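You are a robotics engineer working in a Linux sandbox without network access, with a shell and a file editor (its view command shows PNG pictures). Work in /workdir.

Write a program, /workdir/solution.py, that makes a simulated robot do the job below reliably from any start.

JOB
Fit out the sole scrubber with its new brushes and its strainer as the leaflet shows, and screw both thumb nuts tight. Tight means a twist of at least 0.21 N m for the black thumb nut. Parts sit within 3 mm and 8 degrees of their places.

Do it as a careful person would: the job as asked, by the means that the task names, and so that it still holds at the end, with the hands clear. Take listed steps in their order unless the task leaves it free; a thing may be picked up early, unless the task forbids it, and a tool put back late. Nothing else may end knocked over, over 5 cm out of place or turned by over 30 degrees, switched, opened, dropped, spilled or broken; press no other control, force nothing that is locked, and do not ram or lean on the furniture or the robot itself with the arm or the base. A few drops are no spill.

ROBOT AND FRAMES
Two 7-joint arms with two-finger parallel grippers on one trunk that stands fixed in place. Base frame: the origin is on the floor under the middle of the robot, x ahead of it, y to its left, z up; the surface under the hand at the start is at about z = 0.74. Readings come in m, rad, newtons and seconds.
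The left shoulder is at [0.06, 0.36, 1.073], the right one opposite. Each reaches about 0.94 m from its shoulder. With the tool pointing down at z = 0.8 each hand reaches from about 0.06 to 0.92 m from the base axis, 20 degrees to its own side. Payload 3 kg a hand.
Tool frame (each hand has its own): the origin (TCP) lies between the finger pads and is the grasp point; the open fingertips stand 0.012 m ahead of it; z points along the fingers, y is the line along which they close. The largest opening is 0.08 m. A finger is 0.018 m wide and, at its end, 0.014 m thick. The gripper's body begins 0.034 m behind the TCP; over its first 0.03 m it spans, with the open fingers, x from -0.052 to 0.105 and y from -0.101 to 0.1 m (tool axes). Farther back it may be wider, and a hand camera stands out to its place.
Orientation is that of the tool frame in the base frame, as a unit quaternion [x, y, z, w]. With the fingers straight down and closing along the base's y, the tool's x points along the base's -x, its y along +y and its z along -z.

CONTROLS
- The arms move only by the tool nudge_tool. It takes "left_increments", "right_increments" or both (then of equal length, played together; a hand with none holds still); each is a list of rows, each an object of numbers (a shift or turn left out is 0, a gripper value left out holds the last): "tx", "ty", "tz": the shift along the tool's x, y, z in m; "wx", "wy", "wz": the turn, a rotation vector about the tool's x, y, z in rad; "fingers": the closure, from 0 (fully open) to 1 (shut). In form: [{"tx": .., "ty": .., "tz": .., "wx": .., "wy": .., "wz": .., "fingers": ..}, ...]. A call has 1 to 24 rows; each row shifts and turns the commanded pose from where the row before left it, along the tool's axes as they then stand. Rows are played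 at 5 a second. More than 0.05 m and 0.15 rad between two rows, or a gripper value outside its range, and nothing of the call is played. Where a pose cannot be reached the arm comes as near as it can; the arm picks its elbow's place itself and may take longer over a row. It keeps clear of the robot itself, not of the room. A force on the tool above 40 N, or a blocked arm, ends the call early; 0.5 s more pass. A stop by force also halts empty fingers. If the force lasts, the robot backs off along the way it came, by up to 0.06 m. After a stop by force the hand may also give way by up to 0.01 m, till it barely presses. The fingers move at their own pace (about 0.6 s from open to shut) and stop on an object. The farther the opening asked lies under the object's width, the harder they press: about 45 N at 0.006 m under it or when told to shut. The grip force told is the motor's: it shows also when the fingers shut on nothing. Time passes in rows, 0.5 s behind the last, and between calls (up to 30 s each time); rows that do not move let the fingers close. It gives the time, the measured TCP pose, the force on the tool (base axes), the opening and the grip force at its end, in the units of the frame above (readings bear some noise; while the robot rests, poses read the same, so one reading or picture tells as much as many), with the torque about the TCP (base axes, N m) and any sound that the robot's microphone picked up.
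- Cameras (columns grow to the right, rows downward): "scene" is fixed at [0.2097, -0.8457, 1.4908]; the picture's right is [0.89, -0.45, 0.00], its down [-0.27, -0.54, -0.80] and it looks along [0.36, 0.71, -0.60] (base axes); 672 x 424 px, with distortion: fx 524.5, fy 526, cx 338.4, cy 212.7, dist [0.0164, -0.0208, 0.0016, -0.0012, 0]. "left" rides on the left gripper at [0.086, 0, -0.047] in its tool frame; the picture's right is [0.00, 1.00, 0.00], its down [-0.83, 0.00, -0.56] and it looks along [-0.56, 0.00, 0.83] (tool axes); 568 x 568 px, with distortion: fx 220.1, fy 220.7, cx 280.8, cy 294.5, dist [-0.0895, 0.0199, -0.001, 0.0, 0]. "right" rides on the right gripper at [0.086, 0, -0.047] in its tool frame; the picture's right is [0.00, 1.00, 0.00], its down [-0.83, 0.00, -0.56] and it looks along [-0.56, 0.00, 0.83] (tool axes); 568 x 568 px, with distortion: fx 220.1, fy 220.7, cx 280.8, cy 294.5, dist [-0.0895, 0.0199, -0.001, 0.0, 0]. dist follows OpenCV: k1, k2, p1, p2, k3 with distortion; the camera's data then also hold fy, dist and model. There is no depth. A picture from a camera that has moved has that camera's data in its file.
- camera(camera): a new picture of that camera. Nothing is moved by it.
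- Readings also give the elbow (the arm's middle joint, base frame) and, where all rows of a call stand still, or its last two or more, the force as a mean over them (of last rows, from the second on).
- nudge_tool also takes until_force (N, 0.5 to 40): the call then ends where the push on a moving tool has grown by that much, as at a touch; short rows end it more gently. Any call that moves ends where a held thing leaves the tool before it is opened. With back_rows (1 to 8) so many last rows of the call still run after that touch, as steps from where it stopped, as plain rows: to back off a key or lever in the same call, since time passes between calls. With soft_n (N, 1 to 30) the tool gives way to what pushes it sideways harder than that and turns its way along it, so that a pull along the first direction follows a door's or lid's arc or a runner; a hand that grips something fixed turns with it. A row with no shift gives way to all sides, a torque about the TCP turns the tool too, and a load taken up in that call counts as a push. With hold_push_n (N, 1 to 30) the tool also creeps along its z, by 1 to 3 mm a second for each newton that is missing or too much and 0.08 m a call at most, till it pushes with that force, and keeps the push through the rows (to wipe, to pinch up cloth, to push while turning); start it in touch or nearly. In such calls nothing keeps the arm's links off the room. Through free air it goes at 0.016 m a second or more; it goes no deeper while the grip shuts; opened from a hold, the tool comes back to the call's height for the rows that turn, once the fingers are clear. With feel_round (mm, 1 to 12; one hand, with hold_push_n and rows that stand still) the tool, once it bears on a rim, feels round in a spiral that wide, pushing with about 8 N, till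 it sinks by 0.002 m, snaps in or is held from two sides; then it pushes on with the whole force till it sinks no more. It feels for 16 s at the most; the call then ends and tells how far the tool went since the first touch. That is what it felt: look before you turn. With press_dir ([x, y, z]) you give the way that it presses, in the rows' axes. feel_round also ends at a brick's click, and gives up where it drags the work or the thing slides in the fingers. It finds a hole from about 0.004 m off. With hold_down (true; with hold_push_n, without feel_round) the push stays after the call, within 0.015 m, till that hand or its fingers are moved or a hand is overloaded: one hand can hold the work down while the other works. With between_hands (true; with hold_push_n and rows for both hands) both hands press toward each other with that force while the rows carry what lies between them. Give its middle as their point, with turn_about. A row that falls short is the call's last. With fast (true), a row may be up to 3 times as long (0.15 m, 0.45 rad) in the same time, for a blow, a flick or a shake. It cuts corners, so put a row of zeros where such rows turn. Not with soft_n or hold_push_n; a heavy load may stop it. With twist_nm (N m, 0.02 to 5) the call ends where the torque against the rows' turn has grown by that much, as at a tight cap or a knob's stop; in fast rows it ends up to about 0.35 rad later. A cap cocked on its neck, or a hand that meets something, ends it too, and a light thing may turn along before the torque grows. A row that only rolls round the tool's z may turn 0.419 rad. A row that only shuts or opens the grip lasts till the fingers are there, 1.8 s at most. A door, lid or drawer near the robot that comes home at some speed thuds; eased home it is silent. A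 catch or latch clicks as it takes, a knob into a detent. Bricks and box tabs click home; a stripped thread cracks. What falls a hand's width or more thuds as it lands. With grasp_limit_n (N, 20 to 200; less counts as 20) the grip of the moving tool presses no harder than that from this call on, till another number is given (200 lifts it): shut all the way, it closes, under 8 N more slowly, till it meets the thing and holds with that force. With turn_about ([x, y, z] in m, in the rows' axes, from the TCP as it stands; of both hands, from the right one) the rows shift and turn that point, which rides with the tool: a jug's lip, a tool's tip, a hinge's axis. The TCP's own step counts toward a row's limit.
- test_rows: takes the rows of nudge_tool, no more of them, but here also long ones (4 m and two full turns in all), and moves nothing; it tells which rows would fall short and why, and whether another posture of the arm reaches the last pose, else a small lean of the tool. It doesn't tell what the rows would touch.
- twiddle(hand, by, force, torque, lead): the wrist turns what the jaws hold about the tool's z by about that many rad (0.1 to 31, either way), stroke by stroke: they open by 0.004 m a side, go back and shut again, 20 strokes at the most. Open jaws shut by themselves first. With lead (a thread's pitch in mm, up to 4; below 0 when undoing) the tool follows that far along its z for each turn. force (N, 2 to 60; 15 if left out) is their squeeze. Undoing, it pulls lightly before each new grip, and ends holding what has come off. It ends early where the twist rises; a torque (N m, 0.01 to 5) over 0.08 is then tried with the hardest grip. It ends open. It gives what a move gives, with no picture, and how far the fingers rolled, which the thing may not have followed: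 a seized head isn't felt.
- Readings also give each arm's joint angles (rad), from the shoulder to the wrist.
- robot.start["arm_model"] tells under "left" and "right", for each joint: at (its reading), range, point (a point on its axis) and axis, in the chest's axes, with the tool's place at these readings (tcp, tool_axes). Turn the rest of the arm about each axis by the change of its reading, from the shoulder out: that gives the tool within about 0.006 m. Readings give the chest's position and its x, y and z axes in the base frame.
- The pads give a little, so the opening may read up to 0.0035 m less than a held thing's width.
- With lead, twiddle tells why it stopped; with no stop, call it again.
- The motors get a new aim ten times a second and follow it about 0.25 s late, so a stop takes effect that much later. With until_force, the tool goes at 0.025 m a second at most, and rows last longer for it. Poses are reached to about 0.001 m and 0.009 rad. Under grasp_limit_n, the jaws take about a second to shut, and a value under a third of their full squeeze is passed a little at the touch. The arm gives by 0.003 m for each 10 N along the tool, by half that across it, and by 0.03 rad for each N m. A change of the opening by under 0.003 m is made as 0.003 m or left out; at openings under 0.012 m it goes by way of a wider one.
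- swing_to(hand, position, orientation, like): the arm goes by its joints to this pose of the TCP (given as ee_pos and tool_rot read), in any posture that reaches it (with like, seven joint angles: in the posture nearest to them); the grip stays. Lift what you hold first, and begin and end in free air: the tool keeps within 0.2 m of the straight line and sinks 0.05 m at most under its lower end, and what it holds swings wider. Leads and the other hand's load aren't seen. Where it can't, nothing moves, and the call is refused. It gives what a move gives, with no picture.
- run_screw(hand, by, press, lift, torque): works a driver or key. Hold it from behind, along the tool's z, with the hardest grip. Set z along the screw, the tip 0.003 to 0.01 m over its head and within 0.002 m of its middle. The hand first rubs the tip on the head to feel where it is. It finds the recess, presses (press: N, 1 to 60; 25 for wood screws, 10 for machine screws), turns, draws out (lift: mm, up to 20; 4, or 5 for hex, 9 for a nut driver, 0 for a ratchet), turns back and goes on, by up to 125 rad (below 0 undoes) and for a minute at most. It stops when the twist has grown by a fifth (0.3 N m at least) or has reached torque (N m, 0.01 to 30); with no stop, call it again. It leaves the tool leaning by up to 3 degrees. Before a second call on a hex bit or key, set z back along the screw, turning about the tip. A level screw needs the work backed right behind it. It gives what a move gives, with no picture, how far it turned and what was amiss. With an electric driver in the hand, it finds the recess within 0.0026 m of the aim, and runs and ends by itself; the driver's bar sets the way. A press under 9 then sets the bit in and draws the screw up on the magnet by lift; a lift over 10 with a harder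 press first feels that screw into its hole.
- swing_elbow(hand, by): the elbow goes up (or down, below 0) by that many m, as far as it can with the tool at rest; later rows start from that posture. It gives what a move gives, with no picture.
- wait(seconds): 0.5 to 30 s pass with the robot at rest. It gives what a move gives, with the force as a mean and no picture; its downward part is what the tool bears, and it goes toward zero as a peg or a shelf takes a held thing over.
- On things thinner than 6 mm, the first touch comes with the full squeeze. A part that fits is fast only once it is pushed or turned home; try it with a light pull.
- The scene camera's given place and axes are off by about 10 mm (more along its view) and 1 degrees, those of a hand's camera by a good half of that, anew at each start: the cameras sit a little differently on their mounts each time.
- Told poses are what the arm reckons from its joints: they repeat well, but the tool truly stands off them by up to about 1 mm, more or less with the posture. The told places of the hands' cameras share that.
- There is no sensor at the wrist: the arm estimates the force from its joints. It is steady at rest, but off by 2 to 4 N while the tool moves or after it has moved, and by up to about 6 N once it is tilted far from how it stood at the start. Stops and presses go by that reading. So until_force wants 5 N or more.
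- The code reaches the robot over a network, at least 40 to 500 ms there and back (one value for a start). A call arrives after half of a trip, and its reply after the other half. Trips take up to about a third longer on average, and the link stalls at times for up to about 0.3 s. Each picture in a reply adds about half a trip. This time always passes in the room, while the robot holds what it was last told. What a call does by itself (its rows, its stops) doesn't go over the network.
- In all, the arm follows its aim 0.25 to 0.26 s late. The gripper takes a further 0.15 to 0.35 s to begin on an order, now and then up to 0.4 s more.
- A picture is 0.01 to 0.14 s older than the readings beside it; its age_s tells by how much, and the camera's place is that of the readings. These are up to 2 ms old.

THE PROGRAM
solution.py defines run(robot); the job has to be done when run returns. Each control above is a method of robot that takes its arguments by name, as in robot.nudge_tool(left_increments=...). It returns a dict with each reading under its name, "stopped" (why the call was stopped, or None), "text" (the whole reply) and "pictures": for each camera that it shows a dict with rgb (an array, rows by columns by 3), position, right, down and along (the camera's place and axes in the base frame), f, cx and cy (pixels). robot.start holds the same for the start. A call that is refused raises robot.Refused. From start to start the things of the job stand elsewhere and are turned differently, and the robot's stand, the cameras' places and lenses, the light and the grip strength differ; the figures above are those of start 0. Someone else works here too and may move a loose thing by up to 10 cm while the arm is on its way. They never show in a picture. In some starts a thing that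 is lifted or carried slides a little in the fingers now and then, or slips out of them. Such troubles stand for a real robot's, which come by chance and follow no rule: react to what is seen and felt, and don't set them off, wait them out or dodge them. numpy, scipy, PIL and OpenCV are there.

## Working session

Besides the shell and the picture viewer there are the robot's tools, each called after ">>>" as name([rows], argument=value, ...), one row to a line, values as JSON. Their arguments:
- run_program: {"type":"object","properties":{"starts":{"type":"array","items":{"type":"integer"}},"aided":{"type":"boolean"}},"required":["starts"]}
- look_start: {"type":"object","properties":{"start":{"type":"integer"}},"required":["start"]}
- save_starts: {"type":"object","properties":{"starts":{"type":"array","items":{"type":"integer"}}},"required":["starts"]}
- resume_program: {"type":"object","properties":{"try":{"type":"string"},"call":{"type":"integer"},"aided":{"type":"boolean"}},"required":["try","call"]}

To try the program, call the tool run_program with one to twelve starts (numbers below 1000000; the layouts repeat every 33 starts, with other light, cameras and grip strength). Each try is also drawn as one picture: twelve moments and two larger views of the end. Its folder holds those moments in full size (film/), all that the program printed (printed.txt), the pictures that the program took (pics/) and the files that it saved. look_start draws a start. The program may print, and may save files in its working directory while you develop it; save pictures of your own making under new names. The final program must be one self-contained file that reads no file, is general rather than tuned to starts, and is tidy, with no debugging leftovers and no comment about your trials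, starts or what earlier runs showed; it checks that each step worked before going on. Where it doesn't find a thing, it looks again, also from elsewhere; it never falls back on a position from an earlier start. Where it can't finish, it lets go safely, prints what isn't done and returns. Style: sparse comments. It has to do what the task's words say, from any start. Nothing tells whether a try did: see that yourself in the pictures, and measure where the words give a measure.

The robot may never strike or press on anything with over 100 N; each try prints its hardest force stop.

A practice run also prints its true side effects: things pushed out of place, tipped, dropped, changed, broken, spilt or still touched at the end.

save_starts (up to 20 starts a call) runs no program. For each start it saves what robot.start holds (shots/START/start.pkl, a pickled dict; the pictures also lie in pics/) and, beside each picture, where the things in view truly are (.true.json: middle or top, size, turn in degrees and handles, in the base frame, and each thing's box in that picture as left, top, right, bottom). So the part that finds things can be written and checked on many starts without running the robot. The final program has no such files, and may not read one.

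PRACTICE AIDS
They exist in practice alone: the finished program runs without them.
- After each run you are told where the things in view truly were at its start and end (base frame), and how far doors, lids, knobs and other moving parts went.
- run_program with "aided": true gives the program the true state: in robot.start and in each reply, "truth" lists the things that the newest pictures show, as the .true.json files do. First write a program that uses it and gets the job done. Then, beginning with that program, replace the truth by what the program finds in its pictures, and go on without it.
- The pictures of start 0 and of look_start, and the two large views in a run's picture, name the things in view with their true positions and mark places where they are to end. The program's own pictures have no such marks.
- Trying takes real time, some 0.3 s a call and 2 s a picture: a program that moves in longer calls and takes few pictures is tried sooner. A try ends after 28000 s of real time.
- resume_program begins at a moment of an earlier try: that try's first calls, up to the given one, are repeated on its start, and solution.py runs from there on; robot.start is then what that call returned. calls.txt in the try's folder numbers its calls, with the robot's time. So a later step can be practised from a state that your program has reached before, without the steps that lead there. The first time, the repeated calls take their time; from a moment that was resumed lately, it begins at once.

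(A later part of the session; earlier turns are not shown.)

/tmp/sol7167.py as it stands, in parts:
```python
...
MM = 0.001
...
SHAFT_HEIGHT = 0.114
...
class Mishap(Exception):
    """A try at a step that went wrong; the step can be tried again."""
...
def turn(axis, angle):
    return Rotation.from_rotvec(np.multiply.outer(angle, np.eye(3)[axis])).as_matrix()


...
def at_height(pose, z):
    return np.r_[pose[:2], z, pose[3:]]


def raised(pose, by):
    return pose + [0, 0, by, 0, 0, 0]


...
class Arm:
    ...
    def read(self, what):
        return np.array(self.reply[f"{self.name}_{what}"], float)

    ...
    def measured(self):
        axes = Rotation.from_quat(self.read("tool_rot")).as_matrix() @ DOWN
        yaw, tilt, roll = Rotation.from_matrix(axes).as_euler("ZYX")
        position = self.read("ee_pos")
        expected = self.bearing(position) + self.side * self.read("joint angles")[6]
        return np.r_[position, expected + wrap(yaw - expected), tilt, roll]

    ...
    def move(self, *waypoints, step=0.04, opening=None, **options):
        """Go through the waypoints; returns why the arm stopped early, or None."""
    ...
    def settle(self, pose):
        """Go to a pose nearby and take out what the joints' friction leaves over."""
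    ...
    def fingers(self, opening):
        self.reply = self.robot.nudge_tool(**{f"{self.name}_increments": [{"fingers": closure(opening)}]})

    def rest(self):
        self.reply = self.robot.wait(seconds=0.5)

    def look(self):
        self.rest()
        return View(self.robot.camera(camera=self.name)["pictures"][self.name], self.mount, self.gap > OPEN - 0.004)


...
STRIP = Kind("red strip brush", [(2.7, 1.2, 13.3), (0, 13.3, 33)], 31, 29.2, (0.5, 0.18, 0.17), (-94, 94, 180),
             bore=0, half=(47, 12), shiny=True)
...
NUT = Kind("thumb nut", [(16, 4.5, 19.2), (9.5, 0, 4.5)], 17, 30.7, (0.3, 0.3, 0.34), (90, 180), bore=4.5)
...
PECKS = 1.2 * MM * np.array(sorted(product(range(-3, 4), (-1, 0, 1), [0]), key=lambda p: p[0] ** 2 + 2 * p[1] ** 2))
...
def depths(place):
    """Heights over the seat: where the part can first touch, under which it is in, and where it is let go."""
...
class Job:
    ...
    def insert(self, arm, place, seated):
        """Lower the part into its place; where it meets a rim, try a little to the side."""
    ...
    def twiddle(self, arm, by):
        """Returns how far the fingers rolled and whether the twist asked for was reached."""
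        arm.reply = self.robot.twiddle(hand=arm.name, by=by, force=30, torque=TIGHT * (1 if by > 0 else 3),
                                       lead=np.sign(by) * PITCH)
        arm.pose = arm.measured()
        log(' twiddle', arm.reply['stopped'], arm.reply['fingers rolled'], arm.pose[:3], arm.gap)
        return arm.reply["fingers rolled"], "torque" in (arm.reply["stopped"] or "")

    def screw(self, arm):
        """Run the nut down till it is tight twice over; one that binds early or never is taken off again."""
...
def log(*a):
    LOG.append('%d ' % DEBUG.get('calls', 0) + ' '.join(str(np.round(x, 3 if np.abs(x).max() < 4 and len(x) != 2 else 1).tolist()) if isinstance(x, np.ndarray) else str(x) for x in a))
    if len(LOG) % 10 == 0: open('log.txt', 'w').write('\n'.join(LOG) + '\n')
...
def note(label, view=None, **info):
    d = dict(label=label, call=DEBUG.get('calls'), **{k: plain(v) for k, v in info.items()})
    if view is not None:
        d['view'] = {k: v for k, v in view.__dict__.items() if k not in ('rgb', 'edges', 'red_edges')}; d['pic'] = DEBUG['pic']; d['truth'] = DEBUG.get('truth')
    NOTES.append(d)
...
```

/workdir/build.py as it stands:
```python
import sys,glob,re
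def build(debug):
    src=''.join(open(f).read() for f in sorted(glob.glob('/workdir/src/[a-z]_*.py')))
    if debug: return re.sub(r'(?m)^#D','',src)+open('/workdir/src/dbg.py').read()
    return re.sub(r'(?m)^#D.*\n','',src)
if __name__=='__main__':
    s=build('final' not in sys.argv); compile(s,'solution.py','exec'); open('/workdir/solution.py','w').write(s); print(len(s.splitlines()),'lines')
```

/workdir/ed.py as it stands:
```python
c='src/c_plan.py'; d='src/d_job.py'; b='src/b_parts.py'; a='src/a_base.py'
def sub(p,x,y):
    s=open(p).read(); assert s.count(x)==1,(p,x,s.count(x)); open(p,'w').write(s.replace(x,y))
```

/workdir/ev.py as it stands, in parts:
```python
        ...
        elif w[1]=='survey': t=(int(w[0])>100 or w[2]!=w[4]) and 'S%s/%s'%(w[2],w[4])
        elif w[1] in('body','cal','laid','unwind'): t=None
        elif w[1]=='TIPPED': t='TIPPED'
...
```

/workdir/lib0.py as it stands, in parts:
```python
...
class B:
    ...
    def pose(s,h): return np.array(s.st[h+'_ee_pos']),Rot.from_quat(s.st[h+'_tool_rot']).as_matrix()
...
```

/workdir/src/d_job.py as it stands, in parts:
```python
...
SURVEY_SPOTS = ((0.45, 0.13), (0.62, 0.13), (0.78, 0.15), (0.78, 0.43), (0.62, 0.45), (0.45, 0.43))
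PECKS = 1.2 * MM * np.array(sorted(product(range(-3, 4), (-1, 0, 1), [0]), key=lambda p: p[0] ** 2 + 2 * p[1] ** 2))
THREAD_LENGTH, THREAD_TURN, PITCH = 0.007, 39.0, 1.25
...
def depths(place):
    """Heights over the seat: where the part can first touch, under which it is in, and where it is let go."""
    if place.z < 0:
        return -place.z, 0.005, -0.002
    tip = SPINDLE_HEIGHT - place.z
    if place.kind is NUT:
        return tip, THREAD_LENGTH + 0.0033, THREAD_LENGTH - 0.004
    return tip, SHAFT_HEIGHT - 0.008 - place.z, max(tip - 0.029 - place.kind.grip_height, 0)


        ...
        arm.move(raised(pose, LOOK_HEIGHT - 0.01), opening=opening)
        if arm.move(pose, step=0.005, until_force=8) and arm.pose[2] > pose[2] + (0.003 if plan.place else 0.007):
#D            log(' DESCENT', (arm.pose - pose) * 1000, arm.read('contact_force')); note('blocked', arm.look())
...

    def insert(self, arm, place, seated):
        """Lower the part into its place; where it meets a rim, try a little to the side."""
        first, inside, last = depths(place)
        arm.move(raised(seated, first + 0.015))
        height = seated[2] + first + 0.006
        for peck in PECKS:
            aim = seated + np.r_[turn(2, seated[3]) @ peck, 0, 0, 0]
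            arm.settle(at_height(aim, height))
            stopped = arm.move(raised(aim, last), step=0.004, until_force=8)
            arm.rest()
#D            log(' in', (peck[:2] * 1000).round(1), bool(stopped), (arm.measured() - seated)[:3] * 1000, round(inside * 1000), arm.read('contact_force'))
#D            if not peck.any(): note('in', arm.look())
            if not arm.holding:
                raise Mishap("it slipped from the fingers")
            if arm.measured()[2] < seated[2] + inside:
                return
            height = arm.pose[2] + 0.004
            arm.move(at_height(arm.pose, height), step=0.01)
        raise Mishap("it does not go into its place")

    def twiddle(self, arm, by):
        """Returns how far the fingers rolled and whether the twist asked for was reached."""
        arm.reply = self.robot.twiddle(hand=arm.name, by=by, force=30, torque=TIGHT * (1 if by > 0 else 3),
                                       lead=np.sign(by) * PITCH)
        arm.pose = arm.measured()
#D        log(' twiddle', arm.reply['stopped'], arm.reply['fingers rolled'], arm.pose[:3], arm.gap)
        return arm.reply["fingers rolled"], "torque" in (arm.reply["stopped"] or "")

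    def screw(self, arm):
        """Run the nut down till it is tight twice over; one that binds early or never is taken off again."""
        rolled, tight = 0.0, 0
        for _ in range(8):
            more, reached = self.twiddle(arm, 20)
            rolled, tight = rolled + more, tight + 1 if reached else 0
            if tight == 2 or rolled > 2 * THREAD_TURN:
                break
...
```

```bash
cd /workdir && cat > p2.py <<'E'
from ed import *
src=open(d).read()
i=src.index('    def insert(self'); j=src.index('    def twiddle(self')
src=src[:i]+'''    def insert(self, arm, place, seated):
        """Lower the part into its place; where it meets a rim, try a little to the side.

        A first touch that comes early shows how far the part has slid down in the fingers.
        """
        first, inside, last = depths(place)
        arm.move(raised(seated, first + 0.02))
        start, slid, stops = first + 0.01, 0.0, {}
        for _ in PECKS:
            peck = next(peck for peck in PECKS if stops.get(peck, 0) < inside + slid)
            aim = seated + np.r_[turn(2, seated[3]) @ peck * PECK_STEP, 0, 0, 0]
            arm.settle(raised(aim, start))
            stopped = arm.move(raised(aim, last), step=0.004, until_force=8)
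            arm.rest()
#D            log(' in', np.array(peck[:2]) * 1.2, bool(stopped), (arm.measured() - seated)[:3] * 1000, round((inside + slid) * 1000), arm.read('contact_force'))
#D            if not stops: note('in', arm.look())
            if not arm.holding:
                raise Mishap("it slipped from the fingers")
            stops[peck] = arm.measured()[2] - seated[2]
            if stops[peck] < inside + slid:
                return
            start, slid = stops[peck] + 0.009, max(slid, stops[peck] - first - 0.001)
            arm.move(at_height(arm.pose, seated[2] + start), step=0.01)
        raise Mishap("it does not go into its place")

    def draw_in(self, arm, held):
        """A strip's free end can hang on the pocket's rim; draw the held end up to its wall to let it drop."""
        way = turn(2, arm.pose[3])[:, 0] * np.copysign(0.008, held[0])
        start = arm.measured()
        stopped = arm.move(arm.pose + np.r_[way, 0, 0, 0], step=0.001, until_force=8)
#D        log(' drawn', bool(stopped), (arm.measured() - start)[:3] * 1000, arm.read('contact_force'), held * 1000)
        if not stopped:
            raise Mishap("it is not in its pocket")

'''+src[j:]
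open(d,'w').write(src)
sub(d,'''        start = arm.measured()
        stopped = arm.move(arm.pose +''','''#D        start = arm.measured()
        stopped = arm.move(arm.pose +''')
sub(d,'''            stopped = arm.move(raised(aim, last), step=0.004, until_force=8)
            arm.rest()
#D            log(' in', np.array(peck[:2]) * 1.2, bool(stopped), (''','''            arm.move(raised(aim, last), step=0.004, until_force=8)
            arm.rest()
#D            log(' in', np.array(peck[:2]) * 1.2, (''')
sub(d,'''PECKS = 1.2 * MM * np.array(sorted(product(range(-3, 4), (-1, 0, 1), [0]), key=lambda p: p[0] ** 2 + 2 * p[1] ** 2))''',
'''PECKS = sorted(product(range(-3, 4), range(-2, 3), [0]), key=lambda peck: peck[0] ** 2 + 1.5 * peck[1] ** 2)[:27]
PECK_STEP = 0.0012''')
sub(d,'''        if place.kind is NUT:
            self.screw(arm)
''','''        if place.kind is STRIP:
            self.draw_in(arm, held)
        elif place.kind is NUT:
            self.screw(arm)
''')
sub(d,'''    return tip, SHAFT_HEIGHT - 0.008 - place.z, max(''','''    return tip, max(SHAFT_HEIGHT - 0.008 - place.z, 0.0065), max(''')
sub(d,'arm.move(pose, step=0.005, until_force=8)','arm.move(pose, step=0.004, until_force=8)')
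E
python p2.py && python build.py && grep -h "^[0-9]* red strip.*Place" runs/028*/log.txt | awk '{print $5,$6,$13,$14,$16,$17}'
```

```text
1354 lines
right 0.8 [0.67, -0.176, 0.001, 0.175,
right 0.7 [0.67, -0.176, 0.001, 0.175,
left 15.7 [0.6, -0.126, -0.003, -0.349,
right 2.4 [0.598, -0.175, 0.002, -0.349,
right 14.2 [0.67, -0.125, 0.002, 0.087,
right 1.1 [0.722, -0.126, 0.002, 0.175,
left 15.1 [0.65, -0.074, -0.001, -0.349,
right 1.4 [0.671, -0.075, -0.004, 0.175,
left 13.6 [0.672, -0.023, 0.003, 0.175,
right 0.7 [0.671, 0.024, -0.007, 0.087,
left 12.9 [0.671, 0.077, 0.004, 0.175,
right 0.9 [0.67, 0.025, 0.0, 0.175,
right 15.1 [0.598, 0.075, 0.0, -0.349,
left 0.9 [0.671, 0.073, 0.001, 0.175,
left 12.6 [0.671, 0.023, 0.001, 0.175,
left 1.7 [0.72, -0.024, -0.001, 0.087,
right 16.5 [0.722, -0.075, -0.001, 0.175,
right 1.1 [0.672, -0.076, -0.004, 0.087,
left 12.7 [0.67, -0.024, -0.003, 0.175,
left 0.5 [0.67, 0.175, 0.004, 0.175,
left 0.5 [0.67, 0.175, 0.004, 0.175,
right 14.8 [0.671, 0.126, 0.01, 0.087,
left 0.6 [0.67, 0.077, -0.005, 0.175,
right 16.3 [0.599, 0.025, -0.002, -0.349,
right 0.9 [0.671, 0.075, -0.005, 0.087,
right 0.9 [0.671, 0.075, -0.005, 0.087,
left 12.6 [0.672, 0.125, -0.003, 0.175,
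```

>>> run_program(starts=[99,102,103,104,106,107,110,111,112,113,114,115])

```text
start 99: the program ran to its end; ended at 1398 s after 699 calls; force stops 0; side effects: none; picture: runs/029_start99/film.png
truly, at the start (base frame, m): splash disc middle [0.475, 0.185, 0.747], turned -166.0 degrees; black brush ring middle [0.66, 0.306, 0.75], turned 39.0 degrees; orange spacer middle [0.575, 0.179, 0.747], turned 178.0 degrees; blue brush ring middle [0.654, 0.43, 0.75], turned -60.0 degrees; orange spacer middle [0.448, 0.437, 0.747], turned -149.0 degrees; white brush ring middle [0.536, 0.319, 0.75], turned -45.0 degrees; clamp flange middle [0.798, 0.481, 0.746], turned -14.0 degrees; red strip brush middle [0.8, 0.292, 0.757], turned 153.0 degrees; splash disc middle [0.652, -0.458, 0.747], turned 175.0 degrees; black brush ring middle [0.899, -0.299, 0.75], turned -53.0 degrees; orange spacer middle [0.517, -0.222, 0.747], turned -8.0 degrees; blue brush ring middle [0.897, -0.425, 0.75], turned 59.0 degrees; orange spacer middle [0.536, -0.366, 0.747], turned -37.0 degrees; white brush ring middle [0.746, -0.249, 0.75], turned 27.0 degrees; clamp flange middle [0.693, -0.332, 0.746], turned -139.0 degrees; red strip brush middle [0.794, -0.12, 0.757], turned 16.0 degrees
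truly, at the end (base frame, m): splash disc middle [0.685, 0.082, 0.797], turned -172.0 degrees; black brush ring middle [0.685, 0.082, 0.814], turned 30.0 degrees; blue brush ring middle [0.685, 0.081, 0.848], turned -70.0 degrees; white brush ring middle [0.685, 0.082, 0.882], turned -57.0 degrees; clamp flange middle [0.685, 0.083, 0.898], turned -14.0 degrees; red strip brush middle [0.684, 0.025, 0.796], turned 90.0 degrees; splash disc middle [0.685, -0.082, 0.797], turned -175.0 degrees; black brush ring middle [0.685, -0.082, 0.814], turned -53.0 degrees; orange spacer middle [0.684, -0.082, 0.865], turned 2.0 degrees; blue brush ring middle [0.685, -0.082, 0.848], turned 69.0 degrees; orange spacer middle [0.685, -0.082, 0.831], turned -27.0 degrees; white brush ring middle [0.685, -0.082, 0.882], turned 37.0 degrees; clamp flange middle [0.685, -0.082, 0.898], turned -129.0 degrees; red strip brush middle [0.686, -0.025, 0.796], turned 90.0 degrees; drain strainer middle [0.607, 0.001, 0.794], turned 86.0 degrees; black thumb nut middle [0.685, 0.082, 0.914], turned 115.0 degrees

start 102: the program ran to its end; ended at 1250 s after 589 calls; force stops 0; side effects: none; picture: runs/029_start102/film.png
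truly, at the start (base frame, m): splash disc middle [0.518, 0.319, 0.747], turned 60.0 degrees; black brush ring middle [0.847, 0.494, 0.75], turned 100.0 degrees; orange spacer middle [0.68, 0.289, 0.747], turned 70.0 degrees; blue brush ring middle [0.84, 0.402, 0.75], turned -7.0 degrees; orange spacer middle [0.733, 0.404, 0.747], turned 48.0 degrees; white brush ring middle [0.636, 0.394, 0.75], turned -60.0 degrees; clamp flange middle [0.681, 0.51, 0.746], turned -174.0 degrees; red strip brush middle [0.787, 0.176, 0.757], turned -123.0 degrees; splash disc middle [0.757, 0.05, 0.747], turned 56.0 degrees; black brush ring middle [0.464, 0.031, 0.75], turned -131.0 degrees; orange spacer middle [0.646, -0.373, 0.747], turned 94.0 degrees; blue brush ring middle [0.511, -0.278, 0.75], turned 126.0 degrees; orange spacer middle [0.754, -0.032, 0.747], turned -177.0 degrees; white brush ring middle [0.744, -0.287, 0.75], turned -34.0 degrees; clamp flange middle [0.673, -0.162, 0.746], turned -45.0 degrees; red strip brush middle [0.788, -0.199, 0.757], turned -77.0 degrees
truly, at the end (base frame, m): splash disc middle [0.635, 0.018, 0.797], turned 65.0 degrees; black brush ring middle [0.635, 0.018, 0.814], turned 70.0 degrees; blue brush ring middle [0.635, 0.182, 0.848], turned -7.0 degrees; white brush ring middle [0.635, 0.182, 0.882], turned -60.0 degrees; clamp flange middle [0.634, 0.182, 0.898], turned 180.0 degrees; red strip brush middle [0.636, 0.125, 0.796], turned -90.0 degrees; splash disc middle [0.635, 0.182, 0.797], turned 43.0 degrees; black brush ring middle [0.635, 0.183, 0.814], turned -121.0 degrees; blue brush ring middle [0.636, 0.018, 0.848], turned 136.0 degrees; orange spacer middle [0.635, 0.018, 0.865], turned -98.0 degrees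; white brush ring middle [0.635, 0.018, 0.882], turned -24.0 degrees; clamp flange middle [0.635, 0.018, 0.898], turned -34.0 degrees; red strip brush middle [0.634, 0.075, 0.796], turned -90.0 degrees; drain strainer middle [0.557, 0.101, 0.794], turned 88.0 degrees; black thumb nut middle [0.635, 0.182, 0.914], turned -176.0 degrees; black thumb nut middle [0.635, 0.018, 0.914], turned -172.0 degrees

start 103: the program ran to its end; ended at 1994 s after 851 calls; force stops 0; side effects: none; picture: runs/029_start103/film.png
truly, at the start (base frame, m): splash disc middle [0.613, 0.389, 0.747], turned 78.0 degrees; black brush ring middle [0.463, 0.53, 0.75], turned 56.0 degrees; orange spacer middle [0.684, 0.306, 0.747], turned -121.0 degrees; blue brush ring middle [0.778, 0.157, 0.75], turned -138.0 degrees; orange spacer middle [0.618, 0.322, 0.747], turned 26.0 degrees; white brush ring middle [0.537, 0.288, 0.75], turned -142.0 degrees; clamp flange middle [0.605, 0.48, 0.746], turned 67.0 degrees; red strip brush middle [0.762, 0.293, 0.757], turned 148.0 degrees; splash disc middle [0.555, -0.303, 0.747], turned 97.0 degrees; black brush ring middle [0.666, -0.242, 0.75], turned -16.0 degrees; orange spacer middle [0.482, -0.274, 0.747], turned -44.0 degrees; blue brush ring middle [0.621, -0.464, 0.75], turned -72.0 degrees; orange spacer middle [0.747, -0.302, 0.747], turned 45.0 degrees; white brush ring middle [0.464, -0.037, 0.75], turned 26.0 degrees; clamp flange middle [0.744, -0.211, 0.746], turned 45.0 degrees; red strip brush middle [0.444, 0.09, 0.757], turned -175.0 degrees
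truly, at the end (base frame, m): splash disc middle [0.613, 0.389, 0.747], turned 78.0 degrees; black brush ring middle [0.463, 0.53, 0.75], turned 56.0 degrees; blue brush ring middle [0.778, 0.157, 0.75], turned -138.0 degrees; white brush ring middle [0.537, 0.288, 0.75], turned -142.0 degrees; clamp flange middle [0.605, 0.48, 0.746], turned 67.0 degrees; splash disc middle [0.555, -0.303, 0.747], turned 97.0 degrees; black brush ring middle [0.666, -0.242, 0.75], turned -16.0 degrees; orange spacer middle [0.482, -0.274, 0.747], turned -44.0 degrees; blue brush ring middle [0.621, -0.464, 0.75], turned -72.0 degrees; orange spacer middle [0.747, -0.302, 0.747], turned 45.0 degrees; white brush ring middle [0.464, -0.037, 0.75], turned 26.0 degrees; clamp flange middle [0.744, -0.211, 0.746], turned 45.0 degrees; red strip brush middle [0.444, 0.09, 0.757], turned -175.0 degrees; drain strainer middle [0.807, 0.003, 0.754], turned 84.0 degrees; black thumb nut middle [0.847, 0.44, 0.75], turned 118.0 degrees; black thumb nut middle [0.808, -0.089, 0.75], turned 45.0 degrees
Stopped: a strainer could not be fitted: something is in the hand's way. Not fitted: strainer, red strip brush, red strip brush, splash disc, splash disc, black ring, black ring, spacer, spacer, blue ring, blue ring, spacer, spacer, white ring, white ring, clamp flange, clamp flange, thumb nut, thumb nut

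start 104: the program ran to its end; ended at 1196 s after 575 calls; force stops 1, the hardest at 40 N; side effects: none; picture: runs/029_start104/film.png
truly, at the start (base frame, m): splash disc middle [0.476, 0.232, 0.747], turned 166.0 degrees; black brush ring middle [0.725, 0.225, 0.75], turned 105.0 degrees; orange spacer middle [0.39, 0.34, 0.747], turned 101.0 degrees; blue brush ring middle [0.764, -0.003, 0.75], turned -101.0 degrees; orange spacer middle [0.628, 0.399, 0.747], turned -129.0 degrees; white brush ring middle [0.606, 0.315, 0.75], turned -85.0 degrees; clamp flange middle [0.594, 0.487, 0.746], turned 135.0 degrees; red strip brush middle [0.729, 0.384, 0.757], turned -178.0 degrees; splash disc middle [0.394, -0.033, 0.747], turned 125.0 degrees; black brush ring middle [0.469, 0.114, 0.75], turned -13.0 degrees; orange spacer middle [0.53, -0.149, 0.747], turned -81.0 degrees; blue brush ring middle [0.543, -0.45, 0.75], turned 160.0 degrees; orange spacer middle [0.726, -0.322, 0.747], turned -6.0 degrees; white brush ring middle [0.652, -0.398, 0.75], turned -87.0 degrees; clamp flange middle [0.762, -0.255, 0.746], turned -17.0 degrees; red strip brush middle [0.637, -0.149, 0.757], turned -114.0 degrees
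truly, at the end (base frame, m): splash disc middle [0.635, 0.132, 0.797], turned 152.0 degrees; black brush ring middle [0.636, -0.032, 0.814], turned 95.0 degrees; blue brush ring middle [0.635, -0.032, 0.848], turned 109.0 degrees; white brush ring middle [0.635, 0.133, 0.882], turned -94.0 degrees; clamp flange middle [0.635, 0.133, 0.898], turned 126.0 degrees; red strip brush middle [0.636, 0.076, 0.796], turned -90.0 degrees; splash disc middle [0.635, -0.032, 0.797], turned 124.0 degrees; black brush ring middle [0.634, 0.132, 0.814], turned -24.0 degrees; orange spacer middle [0.635, -0.032, 0.865], turned -101.0 degrees; blue brush ring middle [0.635, 0.132, 0.848], turned 170.0 degrees; white brush ring middle [0.636, -0.031, 0.882], turned -76.0 degrees; clamp flange middle [0.635, -0.032, 0.898], turned -6.0 degrees; red strip brush middle [0.636, 0.025, 0.796], turned -90.0 degrees; drain strainer middle [0.556, 0.051, 0.794], turned 63.0 degrees; black thumb nut middle [0.635, 0.132, 0.914], turned 122.0 degrees; black thumb nut middle [0.635, -0.032, 0.914], turned 121.0 degrees

start 106: the program ran to its end; ended at 1316 s after 550 calls; force stops 0; side effects: none; picture: runs/029_start106/film.png
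truly, at the start (base frame, m): splash disc middle [0.462, -0.005, 0.747], turned 106.0 degrees; black brush ring middle [0.482, 0.381, 0.75], turned 100.0 degrees; orange spacer middle [0.787, 0.175, 0.747], turned 117.0 degrees; blue brush ring middle [0.626, 0.37, 0.75], turned -104.0 degrees; orange spacer middle [0.754, 0.314, 0.747], turned 72.0 degrees; white brush ring middle [0.893, 0.23, 0.75], turned -114.0 degrees; clamp flange middle [0.485, 0.259, 0.746], turned 130.0 degrees; red strip brush middle [0.703, 0.15, 0.757], turned 63.0 degrees; splash disc middle [0.765, -0.244, 0.747], turned 107.0 degrees; black brush ring middle [0.5, -0.087, 0.75], turned 83.0 degrees; orange spacer middle [0.532, -0.273, 0.747], turned -33.0 degrees; blue brush ring middle [0.43, -0.207, 0.75], turned 150.0 degrees; orange spacer middle [0.652, -0.226, 0.747], turned 150.0 degrees; white brush ring middle [0.447, -0.318, 0.75], turned -167.0 degrees; clamp flange middle [0.738, -0.382, 0.746], turned 75.0 degrees; red strip brush middle [0.616, -0.364, 0.757], turned 156.0 degrees
truly, at the end (base frame, m): splash disc middle [0.635, 0.032, 0.797], turned 105.0 degrees; black brush ring middle [0.635, 0.032, 0.814], turned 90.0 degrees; orange spacer middle [0.635, -0.133, 0.831], turned 107.0 degrees; blue brush ring middle [0.635, 0.032, 0.848], turned -112.0 degrees; white brush ring middle [0.635, 0.032, 0.882], turned -84.0 degrees; clamp flange middle [0.636, 0.032, 0.898], turned 120.0 degrees; red strip brush middle [0.636, -0.025, 0.796], turned 90.0 degrees; splash disc middle [0.635, -0.132, 0.797], turned 117.0 degrees; black brush ring middle [0.635, -0.132, 0.814], turned 94.0 degrees; orange spacer middle [0.635, -0.132, 0.865], turned -43.0 degrees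; blue brush ring middle [0.635, -0.133, 0.848], turned 150.0 degrees; white brush ring middle [0.635, -0.132, 0.882], turned -157.0 degrees; clamp flange middle [0.635, -0.132, 0.898], turned 85.0 degrees; red strip brush middle [0.636, -0.075, 0.796], turned 90.0 degrees; drain strainer middle [0.556, -0.05, 0.794], turned -158.0 degrees; black thumb nut middle [0.635, 0.032, 0.914], turned 112.0 degrees

start 107: the program ran to its end; ended at 1342 s after 645 calls; force stops 0; side effects: none; picture: runs/029_start107/film.png
truly, at the start (base frame, m): splash disc middle [0.613, 0.143, 0.747], turned -152.0 degrees; black brush ring middle [0.641, 0.395, 0.75], turned 13.0 degrees; orange spacer middle [0.72, 0.418, 0.747], turned 60.0 degrees; blue brush ring middle [0.828, 0.354, 0.75], turned 34.0 degrees; orange spacer middle [0.754, 0.129, 0.747], turned -1.0 degrees; white brush ring middle [0.446, 0.1, 0.75], turned 114.0 degrees; clamp flange middle [0.524, 0.252, 0.746], turned -34.0 degrees; red strip brush middle [0.717, 0.213, 0.757], turned -9.0 degrees; splash disc middle [0.486, -0.253, 0.747], turned 4.0 degrees; black brush ring middle [0.758, -0.207, 0.75], turned -34.0 degrees; orange spacer middle [0.55, -0.319, 0.747], turned 141.0 degrees; blue brush ring middle [0.859, -0.323, 0.75], turned -108.0 degrees; orange spacer middle [0.579, -0.25, 0.747], turned 163.0 degrees; white brush ring middle [0.748, -0.457, 0.75], turned 26.0 degrees; clamp flange middle [0.408, -0.271, 0.746], turned -162.0 degrees; red strip brush middle [0.722, -0.331, 0.757], turned -180.0 degrees
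truly, at the end (base frame, m): splash disc middle [0.635, 0.032, 0.797], turned -99.0 degrees; black brush ring middle [0.635, 0.032, 0.814], turned 5.0 degrees; orange spacer middle [0.635, 0.033, 0.831], turned 49.0 degrees; blue brush ring middle [0.635, 0.032, 0.848], turned 25.0 degrees; orange spacer middle [0.635, 0.032, 0.865], turned -9.0 degrees; white brush ring middle [0.635, 0.033, 0.882], turned 114.0 degrees; clamp flange middle [0.635, 0.033, 0.898], turned -45.0 degrees; red strip brush middle [0.636, -0.024, 0.796], turned -90.0 degrees; splash disc middle [0.635, -0.131, 0.797], turned 10.0 degrees; black brush ring middle [0.635, -0.132, 0.814], turned -5.0 degrees; orange spacer middle [0.635, -0.131, 0.831], turned 152.0 degrees; blue brush ring middle [0.635, -0.132, 0.848], turned -138.0 degrees; orange spacer middle [0.635, -0.132, 0.865], turned 115.0 degrees; white brush ring middle [0.636, -0.132, 0.882], turned 35.0 degrees; clamp flange middle [0.635, -0.132, 0.898], turned -153.0 degrees; red strip brush middle [0.636, -0.075, 0.796], turned 90.0 degrees

start 110: the program ran to its end; ended at 1556 s after 707 calls; force stops 1, the hardest at 40 N; side effects: none; picture: runs/029_start110/film.png
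truly, at the start (base frame, m): splash disc middle [0.565, 0.182, 0.747], turned -176.0 degrees; black brush ring middle [0.56, 0.289, 0.75], turned -148.0 degrees; orange spacer middle [0.804, 0.238, 0.747], turned -63.0 degrees; blue brush ring middle [0.48, 0.125, 0.75], turned -172.0 degrees; orange spacer middle [0.795, 0.18, 0.747], turned -179.0 degrees; white brush ring middle [0.373, 0.244, 0.75], turned 77.0 degrees; clamp flange middle [0.4, 0.113, 0.746], turned 2.0 degrees; red strip brush middle [0.683, 0.23, 0.757], turned 172.0 degrees; splash disc middle [0.428, -0.066, 0.747], turned -42.0 degrees; black brush ring middle [0.788, -0.197, 0.75], turned -62.0 degrees; orange spacer middle [0.689, -0.23, 0.747], turned -80.0 degrees; blue brush ring middle [0.596, -0.44, 0.75], turned -163.0 degrees; orange spacer middle [0.403, -0.428, 0.747], turned -113.0 degrees; white brush ring middle [0.713, -0.317, 0.75], turned 156.0 degrees; clamp flange middle [0.483, -0.237, 0.746], turned -72.0 degrees; red strip brush middle [0.836, -0.312, 0.757], turned -27.0 degrees
truly, at the end (base frame, m): splash disc middle [0.635, 0.032, 0.797], turned -155.0 degrees; black brush ring middle [0.635, 0.032, 0.814], turned -160.0 degrees; blue brush ring middle [0.635, 0.032, 0.848], turned 176.0 degrees; orange spacer middle [0.635, -0.133, 0.831], turned 171.0 degrees; white brush ring middle [0.635, -0.132, 0.882], turned 66.0 degrees; clamp flange middle [0.635, 0.032, 0.898], turned -113.0 degrees; red strip brush middle [0.635, -0.025, 0.796], turned 90.0 degrees; splash disc middle [0.635, -0.132, 0.797], turned -45.0 degrees; black brush ring middle [0.635, -0.131, 0.814], turned -52.0 degrees; blue brush ring middle [0.635, -0.133, 0.848], turned -153.0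 degrees; white brush ring middle [0.635, 0.033, 0.882], turned 47.0 degrees; clamp flange middle [0.635, -0.132, 0.898], turned -62.0 degrees; red strip brush middle [0.635, -0.075, 0.796], turned -91.0 degrees; drain strainer middle [0.557, -0.049, 0.794], turned -39.0 degrees; black thumb nut middle [0.635, 0.032, 0.914], turned -141.0 degrees; black thumb nut middle [0.635, -0.132, 0.914], turned -42.0 degrees

start 111: the program ran to its end; ended at 1391 s after 612 calls; force stops 0; side effects: none; picture: runs/029_start111/film.png
truly, at the start (base frame, m): splash disc middle [0.601, 0.499, 0.747], turned -91.0 degrees; black brush ring middle [0.705, 0.422, 0.75], turned -6.0 degrees; orange spacer middle [0.697, 0.506, 0.747], turned -59.0 degrees; blue brush ring middle [0.361, 0.362, 0.75], turned 161.0 degrees; orange spacer middle [0.488, 0.2, 0.747], turned 71.0 degrees; white brush ring middle [0.408, 0.25, 0.75], turned 124.0 degrees; clamp flange middle [0.454, 0.521, 0.746], turned 42.0 degrees; red strip brush middle [0.752, 0.194, 0.757], turned -88.0 degrees; splash disc middle [0.62, -0.073, 0.747], turned -2.0 degrees; black brush ring middle [0.519, -0.362, 0.75], turned 118.0 degrees; orange spacer middle [0.694, -0.097, 0.747], turned -50.0 degrees; blue brush ring middle [0.468, -0.135, 0.75], turned 136.0 degrees; orange spacer middle [0.695, -0.198, 0.747], turned -25.0 degrees; white brush ring middle [0.918, -0.228, 0.75], turned 140.0 degrees; clamp flange middle [0.784, -0.154, 0.746], turned 140.0 degrees; red strip brush middle [0.759, -0.023, 0.757], turned -89.0 degrees
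truly, at the end (base frame, m): splash disc middle [0.635, 0.232, 0.797], turned -84.0 degrees; black brush ring middle [0.635, 0.232, 0.814], turned -6.0 degrees; blue brush ring middle [0.635, 0.068, 0.848], turned 131.0 degrees; white brush ring middle [0.635, 0.068, 0.882], turned 115.0 degrees; clamp flange middle [0.635, 0.233, 0.898], turned 32.0 degrees; red strip brush middle [0.636, 0.176, 0.796], turned -90.0 degrees; splash disc middle [0.635, 0.069, 0.797], turned 41.0 degrees; black brush ring middle [0.635, 0.068, 0.814], turned 127.0 degrees; orange spacer middle [0.635, 0.068, 0.865], turned -49.0 degrees; blue brush ring middle [0.635, 0.233, 0.848], turned 147.0 degrees; white brush ring middle [0.635, 0.232, 0.882], turned 140.0 degrees; clamp flange middle [0.635, 0.068, 0.898], turned 129.0 degrees; red strip brush middle [0.634, 0.125, 0.796], turned -90.0 degrees; drain strainer middle [0.556, 0.15, 0.794], turned -155.0 degrees; black thumb nut middle [0.635, 0.232, 0.914], turned 133.0 degrees; black thumb nut middle [0.635, 0.068, 0.914], turned -104.0 degrees

start 112: the program ran to its end; ended at 1551 s after 765 calls; force stops 0; side effects: none; picture: runs/029_start112/film.png
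truly, at the start (base frame, m): splash disc middle [0.389, 0.096, 0.747], turned -148.0 degrees; black brush ring middle [0.583, 0.184, 0.75], turned -55.0 degrees; orange spacer middle [0.533, 0.339, 0.747], turned -177.0 degrees; blue brush ring middle [0.711, 0.27, 0.75], turned -89.0 degrees; orange spacer middle [0.668, 0.439, 0.747], turned -136.0 degrees; white brush ring middle [0.44, 0.322, 0.75], turned -57.0 degrees; clamp flange middle [0.674, 0.145, 0.746], turned 178.0 degrees; red strip brush middle [0.776, -0.006, 0.757], turned 20.0 degrees; splash disc middle [0.759, -0.414, 0.747], turned 113.0 degrees; black brush ring middle [0.588, -0.302, 0.75], turned 110.0 degrees; orange spacer middle [0.679, -0.311, 0.747], turned -79.0 degrees; blue brush ring middle [0.449, -0.032, 0.75], turned 117.0 degrees; orange spacer middle [0.84, -0.104, 0.747], turned -138.0 degrees; white brush ring middle [0.627, -0.528, 0.75], turned 60.0 degrees; clamp flange middle [0.447, -0.203, 0.746], turned 148.0 degrees; red strip brush middle [0.746, -0.193, 0.757], turned 170.0 degrees
truly, at the end (base frame, m): splash disc middle [0.635, 0.032, 0.797], turned -152.0 degrees; black brush ring middle [0.635, -0.132, 0.814], turned -85.0 degrees; blue brush ring middle [0.635, 0.032, 0.848], turned -98.0 degrees; white brush ring middle [0.635, 0.032, 0.882], turned -67.0 degrees; clamp flange middle [0.635, 0.031, 0.898], turned -116.0 degrees; red strip brush middle [0.634, -0.025, 0.796], turned 90.0 degrees; splash disc middle [0.635, -0.132, 0.797], turned 119.0 degrees; black brush ring middle [0.635, 0.032, 0.814], turned 121.0 degrees; orange spacer middle [0.635, -0.132, 0.831], turned -69.0 degrees; blue brush ring middle [0.635, -0.132, 0.848], turned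 116.0 degrees; orange spacer middle [0.635, -0.132, 0.865], turned -140.0 degrees; white brush ring middle [0.635, -0.132, 0.882], turned 70.0 degrees; clamp flange middle [0.635, -0.133, 0.898], turned 148.0 degrees; red strip brush middle [0.634, -0.076, 0.796], turned 90.0 degrees; drain strainer middle [0.557, -0.05, 0.794], turned -91.0 degrees; black thumb nut middle [0.635, 0.032, 0.914], turned 101.0 degrees

start 113: the program ran to its end; ended at 1477 s after 772 calls; force stops 0; side effects: none; picture: runs/029_start113/film.png
truly, at the start (base frame, m): splash disc middle [0.407, 0.464, 0.747], turned 107.0 degrees; black brush ring middle [0.664, 0.607, 0.75], turned 17.0 degrees; orange spacer middle [0.629, 0.393, 0.747], turned -34.0 degrees; blue brush ring middle [0.812, 0.545, 0.75], turned -9.0 degrees; orange spacer middle [0.677, 0.519, 0.747], turned 22.0 degrees; white brush ring middle [0.769, 0.252, 0.75], turned -41.0 degrees; clamp flange middle [0.505, 0.35, 0.746], turned -154.0 degrees; red strip brush middle [0.724, 0.375, 0.757], turned 175.0 degrees; splash disc middle [0.731, 0.159, 0.747], turned 4.0 degrees; black brush ring middle [0.846, -0.135, 0.75], turned 144.0 degrees; orange spacer middle [0.795, -0.247, 0.747], turned 93.0 degrees; blue brush ring middle [0.535, -0.171, 0.75], turned -147.0 degrees; orange spacer middle [0.733, -0.28, 0.747], turned 57.0 degrees; white brush ring middle [0.401, -0.014, 0.75], turned 159.0 degrees; clamp flange middle [0.652, -0.131, 0.746], turned 57.0 degrees; red strip brush middle [0.772, -0.013, 0.757], turned 23.0 degrees
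truly, at the end (base frame, m): splash disc middle [0.635, 0.232, 0.797], turned 117.0 degrees; black brush ring middle [0.636, 0.232, 0.814], turned 6.0 degrees; blue brush ring middle [0.635, 0.232, 0.848], turned -10.0 degrees; white brush ring middle [0.635, 0.068, 0.882], turned -31.0 degrees; clamp flange middle [0.635, 0.232, 0.898], turned -145.0 degrees; red strip brush middle [0.636, 0.175, 0.796], turned 90.0 degrees; splash disc middle [0.635, 0.067, 0.797], turned -9.0 degrees; black brush ring middle [0.635, 0.067, 0.814], turned 149.0 degrees; orange spacer middle [0.634, 0.068, 0.865], turned 122.0 degrees; blue brush ring middle [0.635, 0.068, 0.848], turned -148.0 degrees; white brush ring middle [0.635, 0.232, 0.882], turned 167.0 degrees; clamp flange middle [0.634, 0.068, 0.898], turned 57.0 degrees; red strip brush middle [0.636, 0.124, 0.796], turned 90.0 degrees; drain strainer middle [0.556, 0.15, 0.794], turned 9.0 degrees; black thumb nut middle [0.635, 0.068, 0.914], turned -165.0 degrees; black thumb nut middle [0.635, 0.232, 0.914], turned 115.0 degrees

start 114: the program ran to its end; ended at 1378 s after 625 calls; force stops 0; side effects: none; picture: runs/029_start114/film.png
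truly, at the start (base frame, m): splash disc middle [0.624, 0.251, 0.747], turned 8.0 degrees; black brush ring middle [0.481, 0.2, 0.75], turned 29.0 degrees; orange spacer middle [0.746, 0.131, 0.747], turned 74.0 degrees; blue brush ring middle [0.884, 0.404, 0.75], turned 53.0 degrees; orange spacer middle [0.509, 0.113, 0.747], turned -77.0 degrees; white brush ring middle [0.512, 0.312, 0.75], turned 7.0 degrees; clamp flange middle [0.711, 0.348, 0.746], turned 134.0 degrees; red strip brush middle [0.889, 0.494, 0.757], turned 82.0 degrees; splash disc middle [0.497, -0.107, 0.747], turned 63.0 degrees; black brush ring middle [0.859, -0.216, 0.75], turned 21.0 degrees; orange spacer middle [0.759, 0.053, 0.747], turned 160.0 degrees; blue brush ring middle [0.491, -0.273, 0.75], turned 54.0 degrees; orange spacer middle [0.616, -0.154, 0.747], turned -63.0 degrees; white brush ring middle [0.744, -0.198, 0.75], turned 104.0 degrees; clamp flange middle [0.663, -0.283, 0.746], turned 3.0 degrees; red strip brush middle [0.779, -0.068, 0.757], turned -63.0 degrees
truly, at the end (base frame, m): splash disc middle [0.635, 0.132, 0.797], turned 60.0 degrees; black brush ring middle [0.635, 0.132, 0.814], turned 9.0 degrees; blue brush ring middle [0.635, 0.132, 0.848], turned 43.0 degrees; white brush ring middle [0.635, 0.132, 0.882], turned -3.0 degrees; clamp flange middle [0.635, 0.132, 0.898], turned 124.0 degrees; red strip brush middle [0.634, 0.075, 0.796], turned 90.0 degrees; splash disc middle [0.635, -0.032, 0.797], turned 78.0 degrees; black brush ring middle [0.634, -0.032, 0.814], turned 12.0 degrees; orange spacer middle [0.635, -0.032, 0.865], turned -48.0 degrees; blue brush ring middle [0.636, -0.032, 0.848], turned 65.0 degrees; white brush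 ring middle [0.635, -0.032, 0.882], turned 115.0 degrees; clamp flange middle [0.635, -0.032, 0.898], turned 9.0 degrees; red strip brush middle [0.634, 0.025, 0.796], turned -90.0 degrees; drain strainer middle [0.556, 0.05, 0.794], turned -86.0 degrees; black thumb nut middle [0.635, 0.132, 0.914], turned -29.0 degrees; black thumb nut middle [0.635, -0.032, 0.914], turned 169.0 degrees

start 115: the program ran to its end; ended at 1011 s after 525 calls; force stops 0; side effects: none; picture: runs/029_start115/film.png
truly, at the start (base frame, m): splash disc middle [0.608, 0.411, 0.747], turned 17.0 degrees; black brush ring middle [0.491, 0.354, 0.75], turned -80.0 degrees; orange spacer middle [0.741, 0.133, 0.747], turned 160.0 degrees; blue brush ring middle [0.728, 0.23, 0.75], turned -100.0 degrees; orange spacer middle [0.914, 0.305, 0.747], turned -2.0 degrees; white brush ring middle [0.41, -0.026, 0.75], turned -67.0 degrees; clamp flange middle [0.372, 0.198, 0.746], turned -48.0 degrees; red strip brush middle [0.598, 0.234, 0.757], turned -106.0 degrees; splash disc middle [0.787, -0.315, 0.747], turned -163.0 degrees; black brush ring middle [0.59, -0.198, 0.75], turned 78.0 degrees; orange spacer middle [0.664, -0.432, 0.747], turned 176.0 degrees; blue brush ring middle [0.405, -0.405, 0.75], turned -122.0 degrees; orange spacer middle [0.373, -0.137, 0.747], turned 119.0 degrees; white brush ring middle [0.584, -0.423, 0.75], turned 107.0 degrees; clamp flange middle [0.509, -0.294, 0.746], turned -52.0 degrees; red strip brush middle [0.782, -0.14, 0.757], turned -33.0 degrees
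truly, at the end (base frame, m): splash disc middle [0.635, 0.082, 0.797], turned 9.0 degrees; black brush ring middle [0.635, 0.082, 0.814], turned -89.0 degrees; orange spacer middle [0.635, 0.082, 0.865], turned 160.0 degrees; blue brush ring middle [0.635, 0.082, 0.848], turned -119.0 degrees; orange spacer middle [0.977, 0.339, 0.747], turned 0.0 degrees; white brush ring middle [0.41, -0.026, 0.75], turned -67.0 degrees; clamp flange middle [0.372, 0.198, 0.746], turned -48.0 degrees; red strip brush middle [0.636, 0.026, 0.796], turned -90.0 degrees; splash disc middle [0.635, -0.082, 0.797], turned -152.0 degrees; black brush ring middle [0.635, -0.082, 0.814], turned 28.0 degrees; blue brush ring middle [0.634, -0.082, 0.848], turned -132.0 degrees; orange spacer middle [0.635, -0.082, 0.831], turned 118.0 degrees; white brush ring middle [0.584, -0.423, 0.75], turned 107.0 degrees; clamp flange middle [0.509, -0.294, 0.746], turned -52.0 degrees; red strip brush middle [0.634, -0.025, 0.796], turned -90.0 degrees; drain strainer middle [0.557, 0.0, 0.794], turned 168.0 degrees
Stopped: a spacer could not be fitted: none is to be seen. Not fitted: spacer, white ring, white ring, clamp flange, clamp flange, thumb nut, thumb nut
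```

```bash
cd /workdir && sed -i "s/elif w\[1\] in('body','cal','laid','unwind'): t=None/elif w[1]=='drawn': t=w[2]!='True' and 'NOTDRAWN'\n        elif w[1]=='TRAVEL' and 'held' in l or w[1]=='STOP' and 'held' in l: t=None\n        elif w[1] in('body','cal','laid','unwind'): t=None/" ev.py; python ev.py 029 2>&1 | cut -c1-260; grep -h drawn runs/029*/log.txt | awk '{print $4,$5,$6,$7,$8,$9,$10}' | paste - - 
```

```text
== runs/029_start102 
127 red strip brush l0 (0.79,0.17) y-34 t0>0 r0 STAGE 
168 splash disc l0 (0.52,0.32) y-20 t0>0 r0 peck 
335 blue ring l0 (0.84,0.40) y0 t-5>-5 r0 peck peck peck peck peck
== runs/029_start103 Stopped: a strainer could not be fitted: something is in the hand's way. Not fitted: strainer, red strip brush, red strip brush, splash disc, splash disc, black ring, black ring, spacer, spacer, blue ring, blue ring, spacer, spacer, white 
77 strainer l10 (0.81,0.00) y-50 t-35>-35 r0 STOP stopped in row 10 (left hand): the arm was blocked (hand on somet; DESCENT [4.0, -0.5, 68.6, -2.6, -10.5, 10.5] [-0.2, 1.4, 1.9]; MISHAP something is in the hand's way; i i i i i i S19/19 
162 strainer l10 (0.81,0.00) y-50 t-35>-35 r0 STOP stopped in row 11 (left hand): the arm was blocked (hand on somet; DESCENT [4.8, -2.9, 65.5, -6.7, -19.8, 11.6] [-1.9, 2.0, 0.6]; MISHAP something is in the hand's way; SHORT [0.26, -0.262, 0.986, -0.307, -0.0
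276 strainer l10 (0.81,0.00) y-50 t-35>-35 r0 STOP stopped in row 10 (left hand): the arm was blocked (hand on somet; DESCENT [5.1, -2.0, 69.0, -11.6, -18.1, 12.4] [0.9, -0.6, 0.9]; MISHAP something is in the hand's way; i i SHORT [0.23, -0.216, 0.98, -0.545, 
371 strainer l10 (0.81,0.00) y-50 t-35>-35 r0 STOP stopped in row 10 (left hand): the arm was blocked (hand on somet; DESCENT [4.3, 0.8, 70.0, -8.5, -9.7, 14.3] [-0.4, 0.5, -0.5]; MISHAP something is in the hand's way; i i i i i i S19/19 
457 strainer l10 (0.81,0.00) y-50 t-35>-35 r0 STOP stopped in row 13 (left hand): the arm was blocked (hand on somet; DESCENT [2.8, -4.4, 58.5, -5.8, -8.7, 6.0] [0.4, 1.6, 0.9]; MISHAP something is in the hand's way; i SHORT [0.277, -0.348, 0.98, -0.545, -0.04
572 strainer l10 (0.81,0.00) y-50 t-35>-35 r0 STOP stopped in row 9 (left hand): the arm was blocked (hand on someth; DESCENT [4.8, -0.6, 70.0, -7.5, -13.0, 11.1] [-0.6, 0.5, 1.7]; MISHAP something is in the hand's way; SHORT [0.247, 0.339, 0.982, 0.847, -0.36
650 strainer l10 (0.81,0.00) y-50 t-35>-35 r0 STOP stopped in row 10 (left hand): the arm was blocked (hand on somet; DESCENT [4.2, -1.2, 67.9, -3.7, -9.3, 8.1] [-0.9, -0.1, 1.3]; MISHAP something is in the hand's way; i i i i i i S19/19 
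738 strainer l10 (0.81,0.00) y-50 t-35>-35 r0 STOP stopped in row 10 (left hand): the arm was blocked (hand on somet; DESCENT [4.4, -0.1, 68.0, -4.0, -11.0, 9.1] [-1.0, -0.4, 1.8]; MISHAP something is in the hand's way; SHORT [0.229, 0.265, 0.98, 0.348, -0.079
841 strainer l10 (0.81,0.00) y-50 t-35>-35 r0 STOP stopped in row 14 (left hand): the arm was blocked (hand on somet; DESCENT [1.3, -3.6, 51.5, -5.8, -13.0, 5.9] [0.8, 0.3, 0.7]; MISHAP something is in the hand's way;
== runs/029_start104 
125 red strip brush l14 (0.73,0.35) y-89 t10>10 r0 peck 
298 blue ring r0 (0.54,-0.45) y0 t0>0 r0 peck 
531 thumb nut l0 (0.79,0.15) y0 t0>0 r0 peck peck peck
== runs/029_start106 
221 black ring r1 (0.50,-0.09) y0 t-15>-15 r0 seated0.23/0.13 
413 white ring l4 (0.89,0.23) y-40 t-20>-20 r0 seated0.23/0.09
== runs/029_start107 
181 splash disc l0 (0.61,0.14) y-70 t0>0 r0 peck 
258 spacer r0 (0.55,-0.32) y0 t0>0 r0 gap-23.0 MISHAP the fingers did not close on it; i i i i S12/12 
574 thumb nut l0 (0.66,0.22) y0 t0>0 r0 peck peck peck
== runs/029_start110 
77 strainer r1 (0.81,-0.07) y40 t-10>-10 r0 STOP stopped in row 1 (right hand): the force on the tool passed its l; 
129 red strip brush r16 (0.82,-0.34) y62 t-20>-20 r0 peck 
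166 splash disc r0 (0.43,-0.07) y10 t0>0 r0 gap-24.6 MISHAP the fingers did not close on it; i i S16/16 
475 white ring r0 (0.71,-0.32) y0 t0>0 r0 MISHAP it slipped from the fingers; []0:.00,89:.26 []0:.00,89:.23 []0:.00,89:.25 i i i S6/6
== runs/029_start111 
S18/19 
150 splash disc l0 (0.60,0.50) y0 t0>0 r0 gap-24.6 MISHAP the fingers did not close on it; i i S16/16 
476 white ring r7 (0.92,-0.23) y10 t-30>-30 r0 seated0.22/0.09 
548 thumb nut l0 (0.61,0.39) y30 t0>0 r0 peck
== runs/029_start112 
77 strainer l2 (0.88,0.23) y-20 t-20>-20 r0 peck peck peck peck 
146 red strip brush l19 (0.76,0.03) y-70 t-15>-15 r0 peck peck peck peck 
339 blue ring l0 (0.71,0.27) y0 t0>0 r0 peck 
415 spacer r2 (0.84,-0.10) y-10 t-15>-15 r0 MISHAP it slipped from the fingers; i S7/7 
520 white ring l0 (0.44,0.32) y0 t0>0 r0 peck 
576 clamp flange l1 (0.67,0.14) y-80 t-5>-5 r0 peck peck 
645 thumb nut l0 (0.73,0.10) y-10 t10>10 r0 STAGE MISHAP it slipped from the fingers; i i i i S1/1 
717 thumb nut l0 (0.74,0.10) y-10 t10>10 r0 STAGE 
733 thumb nut l0 (0.77,0.12) y0 t0>0 r0 peck
== runs/029_start113 
129 red strip brush l1 (0.77,-0.00) y-67 t-5>-5 r0 STAGE 
144 red strip brush l13 (0.45,0.14) y-10 t10>10 r0 peck peck peck peck peck peck peck peck peck peck peck peck peck peck peck peck peck peck peck peck peck peck peck peck peck peck MISHAP it does not go into its place; i i i S17/17 
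373 splash disc l0 (0.41,0.46) y-10 t-5>-5 r0 thud 
543 blue ring l0 (0.81,0.54) y0 t-5>-5 r0 peck
== runs/029_start114 
344 spacer l4 (0.75,0.13) y-160 t-10>-10 r0 gap-23.0 MISHAP the fingers did not close on it; i i i i S8/8
== runs/029_start115 Stopped: a spacer could not be fitted: none is to be seen. Not fitted: spacer, white ring, white ring, clamp flange, clamp flange, thumb nut, thumb nut
373 spacer l5 (0.91,0.31) y-20 t-25>-25 r0 gap-23.0 MISHAP the fingers did not close on it; i i i S6/7 MISHAP none is to be seen; SHORT [0.233, 0.177, 0.98, 0.483, -0.086, -0.001] [0.232, 0.177, 0.852; i i i S6/7 MISHAP none is to be seen; i S6/7 MISHAP none i
== runs/029_start99 
100 red strip brush l1 (0.81,0.33) y63 t5>5 r0 peck 
129 red strip brush r14 (0.80,-0.15) y-74 t10>10 r0 thud MISHAP it slipped from the fingers; i S17/17 
452 white ring l0 (0.54,0.32) y0 t0>0 r0 MISHAP it slipped from the fingers; i i i i i []0:.00,89:.22 S6/6 
622 thumb nut l0 (0.70,0.22) y-50 t0>0 r0 peck peck peck
[-0.1, -0.2, 0.0] [2.4, -0.6, 1.7] [-21.5,	[0.2, -0.1, 0.1] [-2.4, 1.8, 1.2] [30.4,
[1.0, 0.0, 0.1] [-0.8, 0.3, 1.3] [30.0,	[0.8, 0.1, 0.0] [-1.9, 1.8, 1.9] [30.9,
[0.8, -0.1, 0.0] [-1.2, 0.6, 1.2] [30.5,	[0.4, 0.2, -0.1] [-2.8, -1.1, 3.3] [30.9,
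[1.2, 0.1, 0.0] [-1.4, -0.9, 2.5] [30.4,	[0.2, 0.0, 0.0] [-1.5, 1.1, 4.0] [30.7,
[0.2, -0.1, 0.0] [-2.9, 0.1, 2.0] [30.2,	[-0.2, -0.1, 0.1] [-0.6, 1.0, 0.1] [-22.0,
[0.0, 0.1, 0.0] [0.4, 2.1, 1.6] [31.7,	[-0.2, -0.1, 0.1] [2.1, 0.1, 2.4] [-21.3,
[-0.8, -0.5, 0.2] [-0.1, -2.6, 3.6] [-22.5,	[-0.1, 0.4, -0.1] [2.3, 0.9, 4.1] [-26.0,
[1.3, -0.1, 0.1] [-0.9, -0.4, 2.3] [28.0,	[0.3, -0.1, 0.1] [-0.3, 0.5, 1.4] [29.9,
[0.0, 0.3, 0.1] [1.1, 0.9, -1.4] [-21.5,	[-1.0, -0.2, 0.1] [2.4, 1.9, 2.6] [-22.7,
[0.3, 0.0, 0.1] [-2.2, -2.8, 3.1] [30.4,	[-1.1, -0.6, -0.1] [1.2, -0.6, 0.7] [-22.2,
[5.1, 0.1, 0.7] [-0.9, -1.7, -0.1] [32.5,	[0.2, 0.1, 0.0] [-3.5, -1.1, 3.2] [31.0,
```

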